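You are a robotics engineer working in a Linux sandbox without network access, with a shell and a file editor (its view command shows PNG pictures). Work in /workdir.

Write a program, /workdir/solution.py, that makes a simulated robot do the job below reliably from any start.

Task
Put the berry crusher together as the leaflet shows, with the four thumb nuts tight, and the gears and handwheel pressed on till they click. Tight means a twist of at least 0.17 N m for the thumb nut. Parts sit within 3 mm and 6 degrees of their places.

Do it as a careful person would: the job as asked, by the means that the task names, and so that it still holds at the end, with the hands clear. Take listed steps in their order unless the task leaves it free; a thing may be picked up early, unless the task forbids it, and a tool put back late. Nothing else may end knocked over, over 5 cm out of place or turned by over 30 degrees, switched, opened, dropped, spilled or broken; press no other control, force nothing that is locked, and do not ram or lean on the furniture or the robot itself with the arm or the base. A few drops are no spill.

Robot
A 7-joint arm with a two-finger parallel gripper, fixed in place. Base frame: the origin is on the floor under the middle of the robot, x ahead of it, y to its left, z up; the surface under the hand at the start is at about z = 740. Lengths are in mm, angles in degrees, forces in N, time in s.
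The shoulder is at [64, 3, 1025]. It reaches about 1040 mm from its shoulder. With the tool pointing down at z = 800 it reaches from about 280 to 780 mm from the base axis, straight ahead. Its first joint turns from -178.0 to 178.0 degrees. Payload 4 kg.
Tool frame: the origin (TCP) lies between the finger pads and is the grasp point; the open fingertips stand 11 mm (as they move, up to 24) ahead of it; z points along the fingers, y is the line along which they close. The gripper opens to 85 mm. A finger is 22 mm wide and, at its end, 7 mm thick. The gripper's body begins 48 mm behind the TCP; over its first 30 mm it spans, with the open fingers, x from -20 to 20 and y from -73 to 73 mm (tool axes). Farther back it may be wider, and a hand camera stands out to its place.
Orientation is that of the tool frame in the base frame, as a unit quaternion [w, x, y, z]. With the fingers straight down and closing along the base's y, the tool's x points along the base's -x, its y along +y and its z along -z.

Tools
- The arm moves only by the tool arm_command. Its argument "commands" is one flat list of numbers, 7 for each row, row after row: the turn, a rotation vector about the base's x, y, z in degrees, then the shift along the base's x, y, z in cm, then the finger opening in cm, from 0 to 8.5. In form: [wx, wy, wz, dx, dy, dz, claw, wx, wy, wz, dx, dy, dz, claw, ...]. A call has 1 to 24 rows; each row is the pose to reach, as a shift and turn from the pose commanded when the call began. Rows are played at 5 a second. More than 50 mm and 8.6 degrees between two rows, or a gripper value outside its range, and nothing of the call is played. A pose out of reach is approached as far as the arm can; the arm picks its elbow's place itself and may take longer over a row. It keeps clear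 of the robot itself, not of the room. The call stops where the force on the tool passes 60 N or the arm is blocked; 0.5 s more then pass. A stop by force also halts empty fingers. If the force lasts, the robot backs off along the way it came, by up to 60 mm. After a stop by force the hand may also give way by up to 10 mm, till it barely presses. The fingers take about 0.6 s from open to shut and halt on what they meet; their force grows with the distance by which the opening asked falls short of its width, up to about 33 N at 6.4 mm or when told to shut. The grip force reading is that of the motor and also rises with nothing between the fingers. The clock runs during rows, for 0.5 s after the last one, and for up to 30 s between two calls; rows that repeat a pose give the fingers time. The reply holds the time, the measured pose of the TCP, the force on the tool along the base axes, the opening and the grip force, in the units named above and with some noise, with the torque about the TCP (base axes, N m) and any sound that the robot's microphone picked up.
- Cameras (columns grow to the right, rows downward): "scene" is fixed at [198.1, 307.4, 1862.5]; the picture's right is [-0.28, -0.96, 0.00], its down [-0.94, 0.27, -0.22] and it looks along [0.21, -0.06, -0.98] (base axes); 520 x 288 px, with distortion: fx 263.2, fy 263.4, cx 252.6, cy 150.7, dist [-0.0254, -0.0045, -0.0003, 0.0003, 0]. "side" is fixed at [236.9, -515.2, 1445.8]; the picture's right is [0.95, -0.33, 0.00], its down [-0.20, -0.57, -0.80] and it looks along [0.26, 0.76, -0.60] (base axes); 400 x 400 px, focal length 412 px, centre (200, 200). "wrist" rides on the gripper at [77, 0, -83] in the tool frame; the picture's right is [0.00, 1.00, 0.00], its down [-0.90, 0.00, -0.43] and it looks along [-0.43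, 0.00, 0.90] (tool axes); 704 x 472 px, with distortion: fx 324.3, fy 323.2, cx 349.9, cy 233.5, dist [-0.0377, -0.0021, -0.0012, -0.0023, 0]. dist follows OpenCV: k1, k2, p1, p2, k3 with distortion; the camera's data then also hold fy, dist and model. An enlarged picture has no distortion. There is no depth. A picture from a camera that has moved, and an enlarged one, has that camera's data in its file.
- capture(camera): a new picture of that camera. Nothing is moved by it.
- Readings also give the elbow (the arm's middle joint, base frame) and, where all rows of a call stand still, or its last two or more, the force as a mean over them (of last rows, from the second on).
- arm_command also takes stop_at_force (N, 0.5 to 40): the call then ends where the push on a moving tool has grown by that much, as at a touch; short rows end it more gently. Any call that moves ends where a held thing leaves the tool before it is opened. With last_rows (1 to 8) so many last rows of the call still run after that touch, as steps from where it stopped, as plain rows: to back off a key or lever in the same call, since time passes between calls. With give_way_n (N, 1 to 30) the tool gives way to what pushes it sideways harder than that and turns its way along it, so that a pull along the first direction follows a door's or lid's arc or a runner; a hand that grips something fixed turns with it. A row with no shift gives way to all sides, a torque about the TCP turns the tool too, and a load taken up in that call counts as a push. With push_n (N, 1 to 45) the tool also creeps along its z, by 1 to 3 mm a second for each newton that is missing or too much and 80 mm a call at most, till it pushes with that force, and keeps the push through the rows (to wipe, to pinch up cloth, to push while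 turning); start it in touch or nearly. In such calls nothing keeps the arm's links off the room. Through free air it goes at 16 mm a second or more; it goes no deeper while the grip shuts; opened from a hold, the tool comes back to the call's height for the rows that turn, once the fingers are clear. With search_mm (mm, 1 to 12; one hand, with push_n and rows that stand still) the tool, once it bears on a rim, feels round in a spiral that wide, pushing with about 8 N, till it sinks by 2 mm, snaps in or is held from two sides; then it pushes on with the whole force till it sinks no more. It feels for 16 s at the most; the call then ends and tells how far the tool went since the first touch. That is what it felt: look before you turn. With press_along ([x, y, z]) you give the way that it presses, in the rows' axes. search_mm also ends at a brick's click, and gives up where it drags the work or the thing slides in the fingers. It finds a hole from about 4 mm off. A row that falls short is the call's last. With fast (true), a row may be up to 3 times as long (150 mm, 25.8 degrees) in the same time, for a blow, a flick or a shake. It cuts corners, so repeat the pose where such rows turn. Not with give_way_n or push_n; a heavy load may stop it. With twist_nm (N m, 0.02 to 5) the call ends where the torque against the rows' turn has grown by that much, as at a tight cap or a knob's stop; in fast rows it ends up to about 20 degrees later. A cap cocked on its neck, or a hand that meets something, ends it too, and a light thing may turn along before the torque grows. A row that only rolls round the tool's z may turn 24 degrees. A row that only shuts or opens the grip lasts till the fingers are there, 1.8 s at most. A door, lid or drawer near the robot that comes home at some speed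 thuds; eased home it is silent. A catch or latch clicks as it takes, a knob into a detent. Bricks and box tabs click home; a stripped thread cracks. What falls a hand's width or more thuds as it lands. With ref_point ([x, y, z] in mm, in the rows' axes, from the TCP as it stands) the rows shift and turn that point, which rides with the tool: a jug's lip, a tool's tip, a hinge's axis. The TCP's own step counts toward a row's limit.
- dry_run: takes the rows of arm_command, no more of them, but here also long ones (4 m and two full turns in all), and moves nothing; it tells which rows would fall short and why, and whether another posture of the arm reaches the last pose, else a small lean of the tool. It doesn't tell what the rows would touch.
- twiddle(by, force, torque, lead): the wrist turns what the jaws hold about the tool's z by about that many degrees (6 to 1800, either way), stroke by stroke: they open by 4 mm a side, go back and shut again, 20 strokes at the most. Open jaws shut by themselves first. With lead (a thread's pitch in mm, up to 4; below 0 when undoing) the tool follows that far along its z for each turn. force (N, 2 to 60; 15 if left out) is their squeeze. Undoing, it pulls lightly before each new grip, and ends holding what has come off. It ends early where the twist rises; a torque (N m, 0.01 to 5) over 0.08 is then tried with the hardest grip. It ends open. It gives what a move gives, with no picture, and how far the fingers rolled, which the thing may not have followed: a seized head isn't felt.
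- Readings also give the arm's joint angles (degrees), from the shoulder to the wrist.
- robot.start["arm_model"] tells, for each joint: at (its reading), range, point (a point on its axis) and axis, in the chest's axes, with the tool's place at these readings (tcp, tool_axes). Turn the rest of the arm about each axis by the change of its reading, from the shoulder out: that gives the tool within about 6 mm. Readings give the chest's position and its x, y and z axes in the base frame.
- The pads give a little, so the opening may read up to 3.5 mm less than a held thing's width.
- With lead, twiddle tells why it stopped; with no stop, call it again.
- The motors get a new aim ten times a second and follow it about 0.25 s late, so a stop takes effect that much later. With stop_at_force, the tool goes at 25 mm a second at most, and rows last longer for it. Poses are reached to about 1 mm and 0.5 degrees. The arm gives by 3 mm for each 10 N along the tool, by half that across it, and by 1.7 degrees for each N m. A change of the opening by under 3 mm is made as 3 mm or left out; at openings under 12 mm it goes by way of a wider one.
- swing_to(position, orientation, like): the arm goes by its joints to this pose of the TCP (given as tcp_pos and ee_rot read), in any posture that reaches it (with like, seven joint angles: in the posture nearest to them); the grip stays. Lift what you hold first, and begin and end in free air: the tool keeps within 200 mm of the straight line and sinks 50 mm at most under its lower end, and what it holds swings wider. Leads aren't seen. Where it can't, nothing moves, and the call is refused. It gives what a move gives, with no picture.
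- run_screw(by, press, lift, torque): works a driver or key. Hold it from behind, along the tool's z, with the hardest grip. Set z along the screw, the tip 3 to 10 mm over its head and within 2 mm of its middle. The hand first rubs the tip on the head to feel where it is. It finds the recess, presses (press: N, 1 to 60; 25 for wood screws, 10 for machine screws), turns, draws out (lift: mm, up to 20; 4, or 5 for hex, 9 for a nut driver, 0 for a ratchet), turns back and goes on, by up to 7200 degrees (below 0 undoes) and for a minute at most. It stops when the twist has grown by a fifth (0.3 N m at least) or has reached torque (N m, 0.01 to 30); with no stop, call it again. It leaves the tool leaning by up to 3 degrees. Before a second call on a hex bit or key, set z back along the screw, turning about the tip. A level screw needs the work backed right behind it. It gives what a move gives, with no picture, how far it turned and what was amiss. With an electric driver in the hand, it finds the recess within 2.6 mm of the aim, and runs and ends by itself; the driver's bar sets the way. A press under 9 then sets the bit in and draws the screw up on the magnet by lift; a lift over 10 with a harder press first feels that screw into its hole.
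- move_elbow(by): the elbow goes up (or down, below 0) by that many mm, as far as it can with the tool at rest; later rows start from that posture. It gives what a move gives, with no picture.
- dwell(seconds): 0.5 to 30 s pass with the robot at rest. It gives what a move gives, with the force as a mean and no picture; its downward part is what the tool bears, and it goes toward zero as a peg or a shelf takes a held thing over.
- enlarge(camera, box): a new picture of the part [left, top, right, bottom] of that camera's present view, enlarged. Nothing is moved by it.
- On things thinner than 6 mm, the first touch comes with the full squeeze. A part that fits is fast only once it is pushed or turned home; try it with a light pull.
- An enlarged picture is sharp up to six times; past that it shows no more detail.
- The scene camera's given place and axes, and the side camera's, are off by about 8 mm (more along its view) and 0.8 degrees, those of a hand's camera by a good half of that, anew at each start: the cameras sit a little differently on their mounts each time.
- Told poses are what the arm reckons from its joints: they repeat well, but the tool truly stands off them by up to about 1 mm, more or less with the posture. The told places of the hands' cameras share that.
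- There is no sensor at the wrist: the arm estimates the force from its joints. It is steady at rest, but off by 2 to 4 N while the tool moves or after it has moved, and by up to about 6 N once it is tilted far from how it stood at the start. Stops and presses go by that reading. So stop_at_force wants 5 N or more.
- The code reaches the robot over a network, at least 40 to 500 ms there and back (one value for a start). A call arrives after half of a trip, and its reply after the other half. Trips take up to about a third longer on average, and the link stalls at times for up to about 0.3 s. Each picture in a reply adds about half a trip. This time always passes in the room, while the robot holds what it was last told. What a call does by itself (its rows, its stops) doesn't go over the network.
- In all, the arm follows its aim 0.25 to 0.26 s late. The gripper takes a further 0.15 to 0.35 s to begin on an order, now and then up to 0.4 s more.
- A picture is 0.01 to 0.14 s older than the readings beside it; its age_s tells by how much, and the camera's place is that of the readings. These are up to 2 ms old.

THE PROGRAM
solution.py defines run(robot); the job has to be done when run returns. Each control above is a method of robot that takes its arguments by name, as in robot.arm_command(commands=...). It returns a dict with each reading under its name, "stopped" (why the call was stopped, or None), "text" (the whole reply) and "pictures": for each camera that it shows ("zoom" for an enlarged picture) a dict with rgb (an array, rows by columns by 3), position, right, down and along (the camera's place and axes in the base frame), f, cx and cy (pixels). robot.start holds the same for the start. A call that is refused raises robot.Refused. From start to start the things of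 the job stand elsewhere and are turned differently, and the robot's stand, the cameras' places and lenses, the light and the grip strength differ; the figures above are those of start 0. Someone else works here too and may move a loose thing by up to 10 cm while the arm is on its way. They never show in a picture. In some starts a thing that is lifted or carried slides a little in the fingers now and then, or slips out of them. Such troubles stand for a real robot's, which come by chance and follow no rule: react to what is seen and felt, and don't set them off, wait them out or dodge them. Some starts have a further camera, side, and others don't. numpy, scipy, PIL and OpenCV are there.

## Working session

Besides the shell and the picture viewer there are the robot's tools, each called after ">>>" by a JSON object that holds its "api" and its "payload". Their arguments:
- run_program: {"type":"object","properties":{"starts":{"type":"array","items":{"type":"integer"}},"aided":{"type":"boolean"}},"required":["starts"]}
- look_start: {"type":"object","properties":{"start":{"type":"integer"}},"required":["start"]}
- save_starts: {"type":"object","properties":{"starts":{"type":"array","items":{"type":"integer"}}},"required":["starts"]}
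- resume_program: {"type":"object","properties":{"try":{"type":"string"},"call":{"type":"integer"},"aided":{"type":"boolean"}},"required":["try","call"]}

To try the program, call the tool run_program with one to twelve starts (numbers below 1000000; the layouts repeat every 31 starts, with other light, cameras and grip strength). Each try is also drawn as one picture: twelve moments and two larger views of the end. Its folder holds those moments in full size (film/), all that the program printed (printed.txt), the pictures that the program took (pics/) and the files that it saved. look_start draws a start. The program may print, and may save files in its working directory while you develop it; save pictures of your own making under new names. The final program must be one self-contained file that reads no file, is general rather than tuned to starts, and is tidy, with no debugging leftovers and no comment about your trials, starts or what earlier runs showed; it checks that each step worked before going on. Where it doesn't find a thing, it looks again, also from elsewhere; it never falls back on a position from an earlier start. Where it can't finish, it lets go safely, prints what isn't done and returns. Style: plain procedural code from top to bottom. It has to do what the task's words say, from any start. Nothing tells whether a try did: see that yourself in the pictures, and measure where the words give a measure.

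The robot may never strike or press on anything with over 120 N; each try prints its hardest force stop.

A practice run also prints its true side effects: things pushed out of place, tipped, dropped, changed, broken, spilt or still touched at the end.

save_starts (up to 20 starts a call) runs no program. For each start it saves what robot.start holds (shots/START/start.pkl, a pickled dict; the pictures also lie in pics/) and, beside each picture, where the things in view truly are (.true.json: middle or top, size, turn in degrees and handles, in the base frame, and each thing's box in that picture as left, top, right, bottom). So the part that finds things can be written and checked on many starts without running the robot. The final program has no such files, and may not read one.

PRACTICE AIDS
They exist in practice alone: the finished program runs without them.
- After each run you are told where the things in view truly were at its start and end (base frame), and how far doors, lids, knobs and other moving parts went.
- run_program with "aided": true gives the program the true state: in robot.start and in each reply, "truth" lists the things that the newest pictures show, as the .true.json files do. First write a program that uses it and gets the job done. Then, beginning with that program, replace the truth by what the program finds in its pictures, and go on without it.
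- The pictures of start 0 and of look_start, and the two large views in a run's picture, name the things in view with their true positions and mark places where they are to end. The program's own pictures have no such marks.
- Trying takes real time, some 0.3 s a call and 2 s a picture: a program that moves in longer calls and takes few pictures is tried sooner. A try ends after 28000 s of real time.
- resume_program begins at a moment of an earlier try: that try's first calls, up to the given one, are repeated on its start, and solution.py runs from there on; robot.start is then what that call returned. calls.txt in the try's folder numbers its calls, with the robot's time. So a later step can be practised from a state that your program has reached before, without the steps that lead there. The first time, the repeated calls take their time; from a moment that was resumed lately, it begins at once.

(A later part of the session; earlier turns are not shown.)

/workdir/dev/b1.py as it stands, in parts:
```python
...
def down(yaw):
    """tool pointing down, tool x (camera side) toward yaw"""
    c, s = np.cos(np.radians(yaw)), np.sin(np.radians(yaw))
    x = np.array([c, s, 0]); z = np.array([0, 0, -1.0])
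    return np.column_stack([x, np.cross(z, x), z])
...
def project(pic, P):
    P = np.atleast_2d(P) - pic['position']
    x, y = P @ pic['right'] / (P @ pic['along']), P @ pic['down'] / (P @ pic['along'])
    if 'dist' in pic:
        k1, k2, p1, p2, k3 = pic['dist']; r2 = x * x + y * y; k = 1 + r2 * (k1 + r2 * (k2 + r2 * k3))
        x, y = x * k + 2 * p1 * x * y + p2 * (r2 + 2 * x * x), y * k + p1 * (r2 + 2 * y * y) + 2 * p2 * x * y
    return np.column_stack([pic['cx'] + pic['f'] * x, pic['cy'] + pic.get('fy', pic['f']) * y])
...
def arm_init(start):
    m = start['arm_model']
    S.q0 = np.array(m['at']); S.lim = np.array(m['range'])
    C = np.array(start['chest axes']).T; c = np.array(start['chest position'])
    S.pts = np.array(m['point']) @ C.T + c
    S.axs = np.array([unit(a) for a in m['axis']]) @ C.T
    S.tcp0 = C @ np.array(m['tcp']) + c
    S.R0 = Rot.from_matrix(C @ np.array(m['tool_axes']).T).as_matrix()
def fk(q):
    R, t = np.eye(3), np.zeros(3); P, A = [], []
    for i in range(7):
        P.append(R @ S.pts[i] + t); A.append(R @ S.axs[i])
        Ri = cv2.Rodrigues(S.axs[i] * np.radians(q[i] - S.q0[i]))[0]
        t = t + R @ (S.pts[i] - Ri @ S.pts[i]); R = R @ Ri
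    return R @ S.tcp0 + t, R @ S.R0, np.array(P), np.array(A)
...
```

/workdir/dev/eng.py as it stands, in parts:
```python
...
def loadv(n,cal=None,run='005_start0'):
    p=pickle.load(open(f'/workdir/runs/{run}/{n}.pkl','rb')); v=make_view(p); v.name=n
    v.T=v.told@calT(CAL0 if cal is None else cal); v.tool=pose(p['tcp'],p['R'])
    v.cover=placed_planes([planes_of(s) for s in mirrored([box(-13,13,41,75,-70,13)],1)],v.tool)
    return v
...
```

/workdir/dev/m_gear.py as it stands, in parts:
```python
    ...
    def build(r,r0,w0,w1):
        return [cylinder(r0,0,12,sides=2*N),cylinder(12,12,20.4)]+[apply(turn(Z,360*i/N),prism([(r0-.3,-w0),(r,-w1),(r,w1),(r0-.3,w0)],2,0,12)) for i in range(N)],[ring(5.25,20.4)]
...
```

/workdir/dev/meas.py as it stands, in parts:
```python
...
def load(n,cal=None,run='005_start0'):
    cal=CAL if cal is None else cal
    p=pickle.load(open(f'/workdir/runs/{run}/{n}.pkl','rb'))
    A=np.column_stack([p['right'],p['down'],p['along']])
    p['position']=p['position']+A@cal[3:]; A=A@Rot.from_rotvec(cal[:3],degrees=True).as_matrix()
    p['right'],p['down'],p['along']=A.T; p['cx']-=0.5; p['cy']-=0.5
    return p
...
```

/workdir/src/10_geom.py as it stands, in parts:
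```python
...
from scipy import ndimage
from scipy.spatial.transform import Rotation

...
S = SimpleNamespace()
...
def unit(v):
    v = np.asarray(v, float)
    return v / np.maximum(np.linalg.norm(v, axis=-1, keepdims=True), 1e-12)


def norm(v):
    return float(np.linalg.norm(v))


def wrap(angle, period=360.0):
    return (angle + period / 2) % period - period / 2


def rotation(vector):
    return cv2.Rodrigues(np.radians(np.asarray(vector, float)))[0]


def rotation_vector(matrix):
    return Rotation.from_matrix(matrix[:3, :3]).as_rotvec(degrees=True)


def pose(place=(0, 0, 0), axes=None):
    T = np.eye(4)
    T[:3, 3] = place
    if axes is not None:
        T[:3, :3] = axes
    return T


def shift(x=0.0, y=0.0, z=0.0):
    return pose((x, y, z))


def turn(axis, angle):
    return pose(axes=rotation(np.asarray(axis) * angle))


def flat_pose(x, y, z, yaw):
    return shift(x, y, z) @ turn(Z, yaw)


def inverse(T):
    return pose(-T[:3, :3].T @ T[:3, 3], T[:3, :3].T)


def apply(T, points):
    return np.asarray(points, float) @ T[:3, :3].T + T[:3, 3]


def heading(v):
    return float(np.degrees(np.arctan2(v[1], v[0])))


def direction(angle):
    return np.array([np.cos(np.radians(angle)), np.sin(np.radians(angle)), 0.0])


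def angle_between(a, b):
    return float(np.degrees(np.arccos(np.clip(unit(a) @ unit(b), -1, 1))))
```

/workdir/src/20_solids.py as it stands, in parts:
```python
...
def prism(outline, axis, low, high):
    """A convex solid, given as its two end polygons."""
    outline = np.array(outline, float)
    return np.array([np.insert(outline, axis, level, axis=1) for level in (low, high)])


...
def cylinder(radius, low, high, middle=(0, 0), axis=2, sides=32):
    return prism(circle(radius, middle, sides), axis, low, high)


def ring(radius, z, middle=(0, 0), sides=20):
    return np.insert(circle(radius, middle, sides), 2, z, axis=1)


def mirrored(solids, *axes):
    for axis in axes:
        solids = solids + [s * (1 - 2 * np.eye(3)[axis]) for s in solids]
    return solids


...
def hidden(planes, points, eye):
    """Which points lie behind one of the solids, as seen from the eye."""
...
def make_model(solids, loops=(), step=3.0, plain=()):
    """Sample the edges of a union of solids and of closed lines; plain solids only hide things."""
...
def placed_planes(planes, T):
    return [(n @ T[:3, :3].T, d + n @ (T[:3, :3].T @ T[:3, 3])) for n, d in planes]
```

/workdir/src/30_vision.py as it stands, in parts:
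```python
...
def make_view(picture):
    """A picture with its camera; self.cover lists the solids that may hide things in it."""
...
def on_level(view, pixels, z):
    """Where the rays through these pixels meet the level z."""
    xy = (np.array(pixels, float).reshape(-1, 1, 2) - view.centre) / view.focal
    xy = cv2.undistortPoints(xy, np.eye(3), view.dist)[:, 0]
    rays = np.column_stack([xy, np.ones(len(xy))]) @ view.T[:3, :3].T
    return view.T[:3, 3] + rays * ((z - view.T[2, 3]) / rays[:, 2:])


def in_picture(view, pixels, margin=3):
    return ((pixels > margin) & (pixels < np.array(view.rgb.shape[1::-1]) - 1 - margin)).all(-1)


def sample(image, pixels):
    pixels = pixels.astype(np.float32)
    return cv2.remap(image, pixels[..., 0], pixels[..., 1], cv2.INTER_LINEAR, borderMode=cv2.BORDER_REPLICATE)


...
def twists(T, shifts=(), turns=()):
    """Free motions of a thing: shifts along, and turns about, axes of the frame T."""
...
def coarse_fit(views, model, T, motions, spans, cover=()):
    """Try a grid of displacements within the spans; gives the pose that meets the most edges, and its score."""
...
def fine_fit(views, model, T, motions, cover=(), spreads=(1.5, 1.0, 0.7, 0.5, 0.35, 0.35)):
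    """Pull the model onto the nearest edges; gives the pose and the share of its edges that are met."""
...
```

```bash
cd /workdir; cat > src/40_parts.py <<'E'
# ---------------------------------------------------------------- the crusher and the hand
# The frame's axes: x along the rollers toward the gears, y to the back, z up from the bench.

WALL_X, ROLLER_Y, ROLLER_Z, STUD_Y, STUD_TOP, WALL_TOP = 68.0, 21.5, 89.5, 58.0, 132.0, 97.0


def frame_model():
    post = prism([(-5.9, 70), (5.9, 70), (5.9, 94), (4, WALL_TOP), (-4, WALL_TOP), (-5.9, 94)], 0, 62.1, 73.9)
    cheek = prism([(37.1, 70), (71.8, 70), (71.8, WALL_TOP), (39, WALL_TOP), (37.1, 94)], 0, 62.1, 73.9)
    stud = [cylinder(2.9, WALL_TOP, STUD_TOP - 1.5, (WALL_X, STUD_Y), sides=20),
            np.array([ring(2.9, STUD_TOP - 1.5, (WALL_X, STUD_Y)), ring(1.8, STUD_TOP - 0.3, (WALL_X, STUD_Y))])]
    channel = [box(56.2, 62.1, 41.2, 43.4, 53.7, 96), box(56.2, 62.1, 52.2, 54.3, 53.7, 96)]
    return make_model([box(-99.8, 99.8, -84.8, 84.8, 0, 5)] + mirrored([box(-40, 40, 72, 75.2, 5, 10.8)], 1)
                      + mirrored([box(62.1, 73.9, -71.8, 71.8, 5, 70), post], 0)
                      + mirrored([cheek] + stud + channel, 0, 1))


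def rectangle(a, b, z):
    return np.array([(-a, -b, z), (a, -b, z), (a, b, z), (-a, b, z)], float)


def rounded_rectangle(a, b, radius, z):
    return np.array([np.sign(corner) * (a - radius, b - radius, 0) + radius * direction(90 * k + t) + z * Z
                     for k, corner in enumerate(((1, 1, 0), (-1, 1, 0), (-1, -1, 0), (1, -1, 0)))
                     for t in np.linspace(0, 90, 6)])


def gear_model(teeth, tip):
    root = tip - 2.55
    tooth = prism([(root - 0.3, -1.75), (tip, -0.9), (tip, 0.9), (root - 0.3, 1.75)], 2, 0, 12)
    return make_model([cylinder(root, 0, 12, sides=2 * teeth), cylinder(12, 12, 20.4)]
                      + [apply(turn(Z, 360 * k / teeth), tooth) for k in range(teeth)], [ring(5.25, 20.4)], step=2.5)


def roller_model(long):
    steps = [(19.5, -56, 56), (6, -80, -56), (6, 56, 81), (5, 81, 101.7)] + [(4, 101.7, 121.7)] * long
    return make_model([cylinder(radius, low, high, axis=0, sides=24) for radius, low, high in steps])


def make_kinds():
    """For each kind of part: its model, its height over the bench at rest, and the turn that repeats its shape."""
    bearing = ([box(-10.4, 10.4, -14.9, 14.9, 0, 13.5)] + mirrored([box(6.7, 10.4, 14.9, 18, 0, 26)], 0, 1)
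               + mirrored([prism([(6.4, 13.5), (14.9, 13.5), (14.9, 26), (8.5, 26), (6.4, 23)], 0, -10.4, 10.4)], 1))
    bar = [box(-9.8, 9.8, -72, 72, 0, 16)] + mirrored([prism([(17.7, 16), (72, 16), (72, 22), (21, 22)], 0, -9.8, 9.8)], 1)
    hopper = [box(-73, 73, -66, 66, 66, 88), np.array([rectangle(55.5, 36.4, 26), rectangle(73, 66, 66)]),
              box(-55.5, 55.5, -36.4, 36.4, 0, 26), box(-77.8, 77.8, -17, 17, 0, 3)]
    pan = np.array([rounded_rectangle(49.8, 66.9, 10, 2), rounded_rectangle(52.7, 69.5, 10.4, 40)])
    wheel = [cylinder(45.2, 0, 12, sides=48), cylinder(11.7, 12, 21.8), cylinder(9.1, 18, 48, (36, 0), sides=24),
             np.array([ring(9.1, 48, (36, 0), 24), ring(6, 53, (36, 0), 24)])]
    wheel_rings = [ring(4.2, 21.8), ring(36.2, 13.5, sides=48), ring(43.4, 13.5, sides=48)]
    table = {
        'pan': (make_model([pan]), 0, 180),
        'bearing': (make_model(bearing, step=1.5), 0, 180),
        'red roller': (roller_model(True), 19.3, 360),
        'blue roller': (roller_model(False), 19.3, 360),
        'guard': (make_model([box(-61, 61, -2.9, 2.9, 0, 40)], step=2), 4, 180),
        'bar': (make_model(bar, [ring(4, 22, (0, y)) for y in (-STUD_Y, STUD_Y)], step=2), 0, 180),
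        'nut': (make_model([cylinder(12.55, 5.5, 18.8), cylinder(8.4, 0, 5.5)], [ring(3.3, 18.8)], step=1.5), 0, 0),
        'red gear': (gear_model(18, 18.25), 0, 360 / 18),
        'blue gear': (gear_model(27, 26.85), 0, 360 / 27),
        'wheel': (make_model(wheel, wheel_rings), 0, 360),
        'hopper': (make_model(hopper, [rectangle(71, 64, 88)]), 0, 180),
        'rack': (make_model([box(-35, 35, -40, 40, 0, 17.5)], step=2), 0, 180),
        'frame': (frame_model(), 0, 180),
    }
    return {name: SimpleNamespace(model=m, rest=rest, period=period) for name, (m, rest, period) in table.items()}


def fingertip(opening):
    """How far the fingertips stand ahead of the TCP."""
    return 23.8 - 0.009 * (opening / 2 - 4) ** 2


def finger_solids(opening):
    y, z = opening / 2, fingertip(opening)
    reach = 66 + 0.1 * opening
    return mirrored([box(-11, 11, y, y + 6.7, z - 38, z), box(-8, 8, y + 6.7, y + 13.5, z - 38, z - 6.5),
                     prism([(y + 2, z - 37), (y + 18, z - 37), (y + 31, z - 45), (reach, -80), (8, -80)], 0, -19, 19)], 1)


def hand_solids(opening):
    reach = 64 + 0.1 * opening
    return finger_solids(opening) + [
        box(-14, 14, -reach, reach, -96, -70), box(-20, 20, -42, 42, -104, -49),
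        cylinder(40, -190, -100, sides=12), cylinder(48, -355, -190, sides=12), box(-57, -32, -18, 18, -122, -83),
        prism([(64, -95), (89, -83), (101, -106), (76, -118), (35, -126), (35, -112)], 1, -22, 22),
        box(30, 79, -45, 45, -168, -137)]


E
cat > src/50_motion.py <<'E'
# ---------------------------------------------------------------- moving the arm

class Trouble(Exception):
    """A step did not go as it should."""


def take_readings(reply):
    if 'tcp_pos' in reply:
        w, x, y, z = reply['ee_rot']
        S.tool = pose(reply['tcp_pos'], Rotation.from_quat([x, y, z, w]).as_matrix())
        S.force = np.array(reply['contact_force'], float)
        S.width = reply['width']
        S.joints = np.array(reply['joint angles'], float)
    return reply


def read_arm(start):
    arm = start['arm_model']
    shoulder, elbow, wrist = (np.array(arm['point'][i]) for i in (1, 3, 5))
    S.shoulder = np.array(start['chest position']) + (*arm['point'][0][:2], shoulder[2])
    S.upper_arm, S.forearm, S.hand = norm(elbow - shoulder), norm(wrist - elbow), norm(arm['tcp'] - wrist)


def posture(T):
    """Joint angles for a tool pose with the elbow up, and the reach (mm) that is left to spare."""
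    wrist = T[:3, 3] - S.hand * T[:3, 2] - S.shoulder
    a, b, d = S.upper_arm, S.forearm, norm(wrist)
    lift = np.degrees(np.arccos(np.clip((a * a + d * d - b * b) / (2 * a * d), -1, 1)))
    bend = np.degrees(np.arccos(np.clip((d * d - a * a - b * b) / (2 * a * b), -1, 1)))
    swing, lean = heading(wrist), angle_between(wrist, Z) - lift
    M = (rotation(Z * swing) @ rotation(Y * (lean + bend))).T @ T[:3, :3] @ rotation(Z * 180)
    roll, pitch = -heading(M[:, 2]), angle_between(M[:, 2], Z)
    if abs(roll) > 90 and pitch < 40:
        roll, pitch = wrap(roll + 180), -pitch
    spin = -heading((rotation(Y * -pitch) @ rotation(Z * roll) @ M)[:, 0])
    return np.array([swing, lean, 0, bend, roll, pitch, spin]), a + b - d


def strain(T):
    """Zero for a comfortable pose, growing toward the arm's limits; infinite beyond them."""
    q, spare = posture(T)
    if spare < 6 or q[3] > 141 or abs(q[4]) > 135 or abs(q[5]) > 113 or abs(q[6]) > 168 or abs(q[0]) > 168:
        return np.inf
    return float(np.sum(np.maximum([(35 - spare) / 15, (q[3] - 132) / 8, (q[5] - 100) / 12, (abs(q[6]) - 145) / 20,
                                    (20 - q[5]) / 20 * min(1, abs(q[4]) / 20)], 0)))


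def hand_pose(place, roll, lean=(0, 0)):
    """A tool pose by its roll (0: camera outward) and its lean (outward, to the left) from straight down."""
    bearing = heading(np.asarray(place) - S.shoulder)
    return pose(place, rotation(Z * bearing) @ rotation((lean[1], -lean[0], 0)) @ rotation(Z * roll) @ rotation(X * 180))


def hand_terms(T, spin=None):
    """Bearing, radius, height, roll and lean of a tool pose; the roll counts from where joint 7 is at zero."""
    offset = T[:3, 3] - S.shoulder
    M = rotation(Z * -heading(offset)) @ T[:3, :3]
    tilt = unit(np.cross(-Z, M[:, 2])) * angle_between(-Z, M[:, 2])
    roll = heading(rotation(-tilt) @ M[:, 0])
    q = posture(T)[0] if spin is None else spin
    near = q[6] + q[4] * np.cos(np.radians(q[5]))
    return np.array([heading(offset), norm(offset[:2]), T[2, 3], near + wrap(roll - near), -tilt[1], tilt[0]])


def from_terms(terms):
    bearing, radius, z, roll, *lean = terms
    return hand_pose((*(S.shoulder + radius * direction(bearing))[:2], z), roll, lean)


def line(start, end, step=45.0, angle=8.0):
    """Poses along the straight way from one tool pose to another."""
    offset, spin = end[:3, 3] - start[:3, 3], rotation_vector(end[:3, :3] @ start[:3, :3].T)
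    count = int(max(1, np.ceil(norm(offset) / step), np.ceil(norm(spin) / angle)))
    return [pose(start[:3, 3] + offset * t, rotation(spin * t) @ start[:3, :3]) for t in np.arange(1, count + 1) / count]


def raised(T, by):
    return shift(z=by) @ T


def play(poses, **options):
    """Run through tool poses at the present opening; gives the last reply."""
    for first in range(0, len(poses), 20):
        chunk = poses[first:first + 20]
        rows = [[*rotation_vector(T[:3, :3] @ S.aim[:3, :3].T), *(T[:3, 3] - S.aim[:3, 3]) / 10, S.opening / 10]
                for T in chunk]
        reply = take_readings(S.robot.arm_command(commands=np.round(rows, 4).ravel().tolist(), **options))
        felt_its_way = 'push_n' in options or 'give_way_n' in options
        short = norm(S.tool[:3, 3] - chunk[-1][:3, 3]) > 4 + 0.4 * norm(S.force)
        S.aim = S.tool if reply['stopped'] or short or felt_its_way else chunk[-1]
        if reply['stopped']:
            break
    return reply


def go(*targets, step=45.0, **options):
    """Straight moves through free air."""
    poses = [S.aim]
    for T in targets:
        poses += line(poses[-1], T, step)
    reply = play(poses[1:] + poses[-1:], **options)
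    if reply['stopped'] or norm(S.tool[:3, 3] - targets[-1][:3, 3]) > 8:
        raise Trouble(f"the hand did not get through ({reply['stopped'] or 'out of reach'})")


def set_opening(opening):
    S.opening = float(np.clip(opening, 0, 85))
    return play([S.aim] * 3)


def within_reach(T):
    """The pose itself, or the nearest one toward the shoulder that the arm can take."""
    for _ in range(60):
        if posture(T)[1] >= 12:
            break
        T = pose(-5 * direction(heading(T[:3, 3] - S.shoulder))) @ T
    return T


def arc(start, end):
    """Poses that carry the tool round the shoulder, rolling it the way that joint 7 allows."""
    a, b = hand_terms(start, S.joints), hand_terms(end)
    change = b - a
    change[0] = wrap(change[0])
    way = np.hypot(np.radians(change[0]) * max(a[1], b[1]), norm(change[1:3]))
    count = int(max(1, way / 35, (abs(change[0] + change[3]) + norm(change[4:])) / 7)) + 1
    return [within_reach(from_terms(a + change * t)) for t in np.arange(1, count + 1) / count]


def swing(T):
    """Go to a pose in free air in the posture with the elbow up."""
    x, y, z, w = Rotation.from_matrix(T[:3, :3]).as_quat().tolist()
    take_readings(S.robot.swing_to(position=T[:3, 3].tolist(), orientation=[w, x, y, z], like=posture(T)[0].tolist()))
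    S.aim = S.tool


def travel(T, level):
    """Rise to a level that clears everything, cross over and come down to a pose."""
    start = within_reach(raised(S.aim, max(0, level - S.aim[2, 3])))
    end = within_reach(raised(T, max(0, level - T[2, 3])))
    go(start, *arc(start, end), T)


def settle(T, back, tolerance=0.3):
    """Come to a pose from a little way back, again and again till the arm's friction is made up for."""
    for _ in range(5):
        error = S.tool[:3, 3] - T[:3, 3]
        if norm(S.aim[:3, 3] - T[:3, 3]) < 1e-6:
            if norm(error - back * (error @ back)) < tolerance and abs(error @ back) < 2 * tolerance:
                break
            S.aim = S.tool
        side = unit(np.cross(back, direction(heading(T[:3, 3] - S.shoulder))))
        go(pose(4 * back + 2 * side) @ T, T)
    S.aim = T


E
cat > src/60_find.py <<'E'
# ---------------------------------------------------------------- looking

def wrist_view(picture):
    view = make_view(picture)
    view.T = view.told @ S.mount_error
    view.tool = S.tool
    view.cover = placed_planes([(n, d + 1.2) for n, d in map(planes_of, finger_solids(S.width))], S.tool)
    return view


def look():
    return wrist_view(S.robot.capture(camera='wrist')['pictures']['wrist'])


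def look_closely(view, points, margin=12):
    """An enlarged picture of the part of the present view that holds these points."""
    pixels = project(view, points)
    size = np.array(view.rgb.shape[1::-1])
    half = np.maximum((np.ptp(pixels, axis=0) / 2 + margin) / size, 1 / 10).max() * size
    if half[0] > 0.4 * size[0]:
        return view
    middle = np.clip((pixels.min(0) + pixels.max(0)) / 2, half, size - half)
    edges = [int(e) for e in (*(middle - half), *(middle + half))]
    return wrist_view(S.robot.enlarge(camera='wrist', box=edges)['pictures']['zoom'])


def viewpoint(target, distance, roll, lean=(0, 0)):
    """A tool pose from which the camera sees the target beside the fingers."""
    sight = rotation(Y * -13) @ Z * distance + S.mount[:3, 3]
    T = hand_pose(target, roll, lean)
    for _ in range(6):
        T = hand_pose(target - T[:3, :3] @ sight, roll, lean)
    return T


def colour_mask(rgb, colour):
    """Pixels of a plain colour, in a picture whose bench has been made to look beige."""
    r, g, b = np.moveaxis(rgb.astype(np.float32) + 4, -1, 0)
    if colour == 'green':
        return (g > 1.22 * r) & (g > 1.08 * b) & (g > 16)
    if colour == 'red':
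        return (r > 1.7 * g) & (g < 1.45 * b) & (r > 45)
    if colour == 'blue':
        return (b > 1.35 * r) & (b > 1.1 * g) & (b > 35)
    if colour == 'bronze':
        return (r > 1.2 * g) & (r < 2.2 * g) & (g > 1.55 * b) & (r > 40)
    return (np.maximum(np.maximum(r, g), b) < 95) & (r < 1.3 * b) & (g < 1.2 * r) & (b < 1.2 * r)


def green_patch(view):
    """The middle of the largest green patch that could be the frame, or None."""
    mask = cv2.morphologyEx(colour_mask(cv2.blur(view.rgb, (3, 3)), 'green').astype(np.uint8), cv2.MORPH_CLOSE, np.ones((5, 5)))
    best = (3000, None)
    for contour in cv2.findContours(mask, cv2.RETR_EXTERNAL, cv2.CHAIN_APPROX_SIMPLE)[0]:
        outline = on_level(view, contour, S.bench + 30)[:, :2].astype(np.float32)
        middle, sides, _ = cv2.minAreaRect(outline)
        area = cv2.contourArea(outline)
        if area > best[0] and max(sides) < 400 and 250 < norm(middle - S.shoulder[:2]) < 900:
            best = (area, np.array([*middle, S.bench + 50]))
    return best[1]


def flat_motions(T):
    return twists(T, (X, Y), (Z,))


def frame_in(view):
    """The frame's pose, but for half a turn, from one view; None if it is not there."""
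    middle = green_patch(view)
    if middle is None:
        return None
    model = S.kinds['frame'].model
    guesses = [flat_pose(*middle[:2], S.bench, yaw) for yaw in range(0, 180, 10)]
    T = max((coarse_fit([view], model, G, flat_motions(G), (28, 28, 5)) for G in guesses), key=lambda fit: fit[1])[0]
    T = coarse_fit([view], model, T, twists(T, (X, Y, Z), (Z,)), (4, 4, 8, 2))[0]
    T, met = fine_fit([view], model, T, twists(T, (X, Y, Z), (Z,)), spreads=(3, 2, 1.5, 1, 0.7))
    return T if met > 0.45 else None


def sweep_poses():
    return [hand_pose(S.shoulder * (1, 1, 0) + 480 * direction(bearing) + (S.bench + 380) * Z, 90)
            for bearing in (30, 60, 90, 120, 0, -30, -60, -90)]


def find_frame():
    """Take up a posture with the elbow up over the green frame and find its pose roughly."""
    pictures = S.robot.start['pictures']
    patches = [green_patch(make_view(pictures[name])) for name in ('scene', 'wrist', 'side') if name in pictures]
    hints = [within_reach(viewpoint(p, 350, 90)) for p in patches if p is not None]
    for T in hints + sweep_poses():
        try:
            if abs(wrap(S.joints[2])) > 30 or S.joints[1] < 0:
                swing(T)
            travel(T, S.bench + 300)
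        except S.robot.Refused:
            continue
        patch = green_patch(look())
        if patch is not None:
            travel(within_reach(viewpoint(patch, 320, 90)), S.bench + 250)
            frame = frame_in(look())
            if frame is not None:
                return frame
    raise Trouble('the frame was not found')


def adjust_camera(views, frame):
    """Solve for the camera's true place on the hand, and for the frame, from views all round the frame."""
    model = S.kinds['frame'].model
    located = []
    for view in views:
        motions = twists(raised(frame, 60), (X, Y, Z), (Z,))
        T = coarse_fit([view], model, frame, motions[:3], (14, 14, 14))[0]
        T = coarse_fit([view], model, T, motions, (3, 3, 4, 2))[0]
        T, met = fine_fit([view], model, T, twists(raised(T, 60), (X, Y, Z), (X, Y, Z)), spreads=(2, 1.5, 1, .7, .5, .4))
        if met > 0.5:
            located.append((view.told, inverse(view.T) @ T))
    if len(located) < 4:
        raise Trouble('the frame was not seen from enough sides')
    corners = np.array([(x, y, z) for x in (-70, 70) for y in (-70, 70) for z in (0, 100)], float)

    def misfit(x):
        error, F = pose(x[:3], rotation(x[3:6])), flat_pose(*x[6:])
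        gaps = [(apply(told @ error @ seen, corners) - apply(F, corners)).ravel() for told, seen in located]
        return np.concatenate(gaps + [x[:3] / 5, x[3:6], [(x[8] - S.bench) / 2]])

    x = least_squares(misfit, np.r_[np.zeros(6), frame[:3, 3], heading(frame[:3, 0])], loss='soft_l1', f_scale=0.5).x
    if np.median(abs(misfit(x))) > 0.8:
        raise Trouble('the views of the frame disagree')
    return pose(x[:3], rotation(x[3:6])), flat_pose(*x[6:])


def lettering(views, frame):
    """How white the base plate is where its word FRONT should be."""
    points = apply(frame, [(x, y, 5) for x in np.arange(-18, 18, 0.7) for y in np.arange(-83, -76, 0.7)])
    solids = placed_planes(S.kinds['frame'].model.planes, frame)
    shares = []
    for view in views:
        pixels = project(view, points)
        seen = in_picture(view, pixels) & ~hidden(solids + view.cover, points + 0.3 * Z, view.T[:3, 3])
        if seen.sum() > 150:
            shares.append(np.ptp(np.percentile(sample(view.tone, pixels[seen][None])[0, :, 0], (10, 90))))
    return np.median(shares) if shares else 0.0


def calibrate():
    frame = find_frame()
    middle = frame[:3, 3] + 55 * Z
    views = []
    for distance, roll, lean in ((300, 150, (22, 0)), (235, 90, (5, 0)), (290, 90, (12, -25)), (260, 0, (12, 0)),
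                                 (290, -90, (12, 25)), (235, -90, (5, 0)), (270, -150, (8, 0))):
        poses = (viewpoint(middle, distance, roll, (lean[0] + more, lean[1])) for more in (0, 8, 16, 24))
        T = next((T for T in poses if strain(T) < np.inf), None)
        if T is not None:
            travel(T, S.bench + 180)
            views.append(look())
    S.mount_error, frame = adjust_camera(views, frame)
    for view in views:
        view.T = view.told @ S.mount_error
    S.frame = max((frame, frame @ turn(Z, 180)), key=lambda F: lettering(views, F))
    S.bench = S.frame[2, 3]
    S.mount = S.mount @ S.mount_error


def survey_views():
    """Overlapping pictures of the bench, swept round the shoulder on both sides of the frame."""
    middle = heading(S.frame[:3, 3] - S.shoulder)
    views = []
    for offset in range(-72, 73, 16):
        target = S.shoulder * (1, 1, 0) + 570 * direction(middle + offset) + S.bench * Z
        travel(within_reach(viewpoint(target, 450, 90)), S.bench + 300)
        views.append(look())
    return views


def begin(robot):
    S.robot = robot
    take_readings(robot.start)
    read_arm(robot.start)
    S.aim, S.opening = S.tool, 85.0
    S.bench = 740.0
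    S.kinds = make_kinds()
    S.mount = inverse(S.tool) @ make_view(robot.start['pictures']['wrist']).told
    S.mount_error = np.eye(4)


E
sed -i 's/^from scipy.spatial.transform import Rotation/from scipy.optimize import least_squares\nfrom scipy.spatial.transform import Rotation/' src/10_geom.py
cat > dev/debug.py <<'E'

# ---- debugging layer (practice only)
import pickle, time as _time
_LOG = open('log.txt', 'w')
def log(*a):
    print(*[np.round(x, 2).tolist() if isinstance(x, np.ndarray) else round(x, 2) if isinstance(x, float) else x for x in a], file=_LOG, flush=True)
_N = [0]
def keep_view(v):
    _N[0] += 1; v.n = _N[0]
    d = {k: getattr(v, k) for k in ('told', 'T', 'focal', 'centre', 'dist', 'tool')}
    d['width'] = S.width; d['png'] = cv2.imencode('.png', v.rgb)[1]
    pickle.dump(d, open(f'v{v.n:03d}.pkl', 'wb'))
    return v
_wrist_view = wrist_view
def wrist_view(p):
    v = keep_view(_wrist_view(p)); log('   view', v.n); return v
E
cat > dev/build.sh <<'E'
#!/bin/bash
# build.sh main.py : dev build with the debug layer ; build.sh final
cd /workdir
if [ "$1" = final ]; then cat src/*.py > solution.py; else cat src/[0-8]*.py dev/debug.py "$@" > solution.py; fi
python3 -m py_compile solution.py
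E
chmod +x dev/build.sh
cat >> dev/eng.py <<'E'
def rv(run,n):
    f=glob.glob(f'/workdir/runs/{run}*/v{n:03d}.pkl')[0]; d=pickle.load(open(f,'rb')); A=d['told']
    v=make_view(dict(rgb=cv2.imdecode(d['png'],1),position=A[:3,3],right=A[:3,0],down=A[:3,1],along=A[:3,2],f=d['focal'][0],fy=d['focal'][1],cx=d['centre'][0]+.5,cy=d['centre'][1]+.5,dist=d['dist']))
    v.T=d['T']; v.tool=d['tool']; v.width=d['width']; v.n=n
    v.cover=placed_planes([(a,b+1.2) for a,b in map(planes_of,finger_solids(d['width']))],v.tool)
    return v
def offline(start=0):
    d=pickle.load(open(f'/workdir/shots/{start}/start.pkl','rb')); begin(SimpleNamespace(start=d)); return d
def log(*a): print(*a)
E
cat > dev/t_survey.py <<'E'
def run(robot):
    begin(robot)
    t=_time.time()
    calibrate()
    log('frame',S.frame[:3,3],heading(S.frame[:3,0]),'mount',S.mount_error[:3,3],rotation_vector(S.mount_error),S.joints,_time.time()-t)
    V=survey_views()
    log('survey',[v.n for v in V],S.joints,_time.time()-t)
    pickle.dump(dict(frame=S.frame,mount=S.mount,mount_error=S.mount_error,survey=[v.n for v in V]),open('state.pkl','wb'))
E
dev/build.sh dev/t_survey.py; python3 - <<'E'
exec(open('/workdir/dev/eng.py').read())
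for s in range(16):
    d=offline(s); print(s,[green_patch(make_view(p)) for p in d['pictures'].values()])
offline(0)
from b1 import fk,arm_init
E
python3 - <<'E'
import sys; sys.path.insert(0,'/workdir/dev'); import b1
exec(open('/workdir/dev/eng.py').read())
d=offline(0); b1.arm_init(d); print(S.shoulder,S.upper_arm,S.forearm,S.hand)
for roll,lean in((0,(0,0)),(90,(0,0)),(120,(20,30)),(-60,(10,60))):
    T=hand_pose((500,200,850),roll,lean); q,sp=posture(T); t,R,_,_=b1.fk(q); print(q,round(sp),t-T[:3,3],abs(R-T[:3,:3]).max().round(3),hand_terms(T))
t=time.time(); v=loadv('frame10'); T=frame_in(v); print(T[:3,3],heading(T[:3,0]),time.time()-t)
E
```

```text
0 [array([495.57, 347.95, 790.  ]), array([495.  , 332.07, 790.  ]), array([500.62, 342.48, 790.  ])]
1 [array([490.63, 312.34, 790.  ]), array([498.81, 334.05, 790.  ]), array([478.28, 342.42, 790.  ])]
2 [array([532.16, 263.42, 790.  ]), array([530.22, 301.02, 790.  ]), array([516.13, 285.79, 790.  ])]
3 [array([439.45, 364.37, 790.  ]), array([453.15, 367.25, 790.  ]), array([467.41, 354.34, 790.  ])]
4 [array([516.98, 258.62, 790.  ]), array([543.02, 300.2 , 790.  ]), array([533.21, 286.45, 790.  ])]
5 [array([461.78, 332.95, 790.  ]), array([462.58, 371.9 , 790.  ]), array([445.59, 362.32, 790.  ])]
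6 [array([565.25, 244.48, 790.  ]), array([593.58, 229.31, 790.  ]), array([575.19, 250.85, 790.  ])]
7 [array([626.98, 165.19, 790.  ]), array([643.82, 176.37, 790.  ]), array([619.29, 167.68, 790.  ])]
8 [array([477.14, 307.73, 790.  ]), array([498.08, 322.6 , 790.  ]), array([480.15, 331.81, 790.  ])]
9 [array([506.5 , 319.74, 790.  ]), array([499.58, 330.95, 790.  ]), array([492.42, 331.37, 790.  ])]
10 [array([425.57, 355.49, 790.  ]), array([441.75, 394.76, 790.  ]), array([422.07, 416.74, 790.  ])]
11 [array([471.05, 353.24, 790.  ]), array([466.74, 371.23, 790.  ]), array([478.15, 357.23, 790.  ])]
12 [array([450.36, 349.08, 790.  ]), array([455.19, 363.03, 790.  ]), array([440.8, 378.4, 790. ])]
13 [array([489.81, 382.69, 790.  ]), array([506.42, 397.36, 790.  ]), array([491.12, 400.24, 790.  ])]
14 [array([448.65, 349.59, 790.  ]), array([522.43, 336.65, 790.  ]), array([493.99, 323.38, 790.  ])]
15 [array([454.09, 343.64, 790.  ]), array([460.39, 363.14, 790.  ]), array([448.43, 371.25, 790.  ])]
[  60.    -0.2 1024.9] 420.8647645028032 314.4978537287655 309.50066235793423
[24.47 35.82  0.   95.25  0.   48.92  0.  ] 234 [-0.61  1.41  0.04] 0.0 [ 24.47 483.4  850.     0.    -0.    -0.  ]
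[24.47 35.82  0.   95.25  0.   48.92 90.  ] 234 [-0.65  1.43  0.04] 0.0 [ 24.47 483.4  850.    90.     0.    -0.  ]
[   2.84   35.6     0.    112.47  -60.69   41.31 -167.9 ] 317 [0.08 1.29 0.19] 0.0 [  24.47  483.4   850.   -240.     20.     30.  ]
[ -6.8   55.01   0.    92.53 -56.56  76.28   8.6 ] 221 [0.28 1.27 0.18] 0.0 [ 24.47 483.4  850.   -60.    10.    60.  ]
[486.88 317.91 740.01] 134.89096889671933 0.6087510585784912Traceback (most recent call last):
  File "<stdin>", line 5, in <module>
ModuleNotFoundError: No module named 'b1'
```

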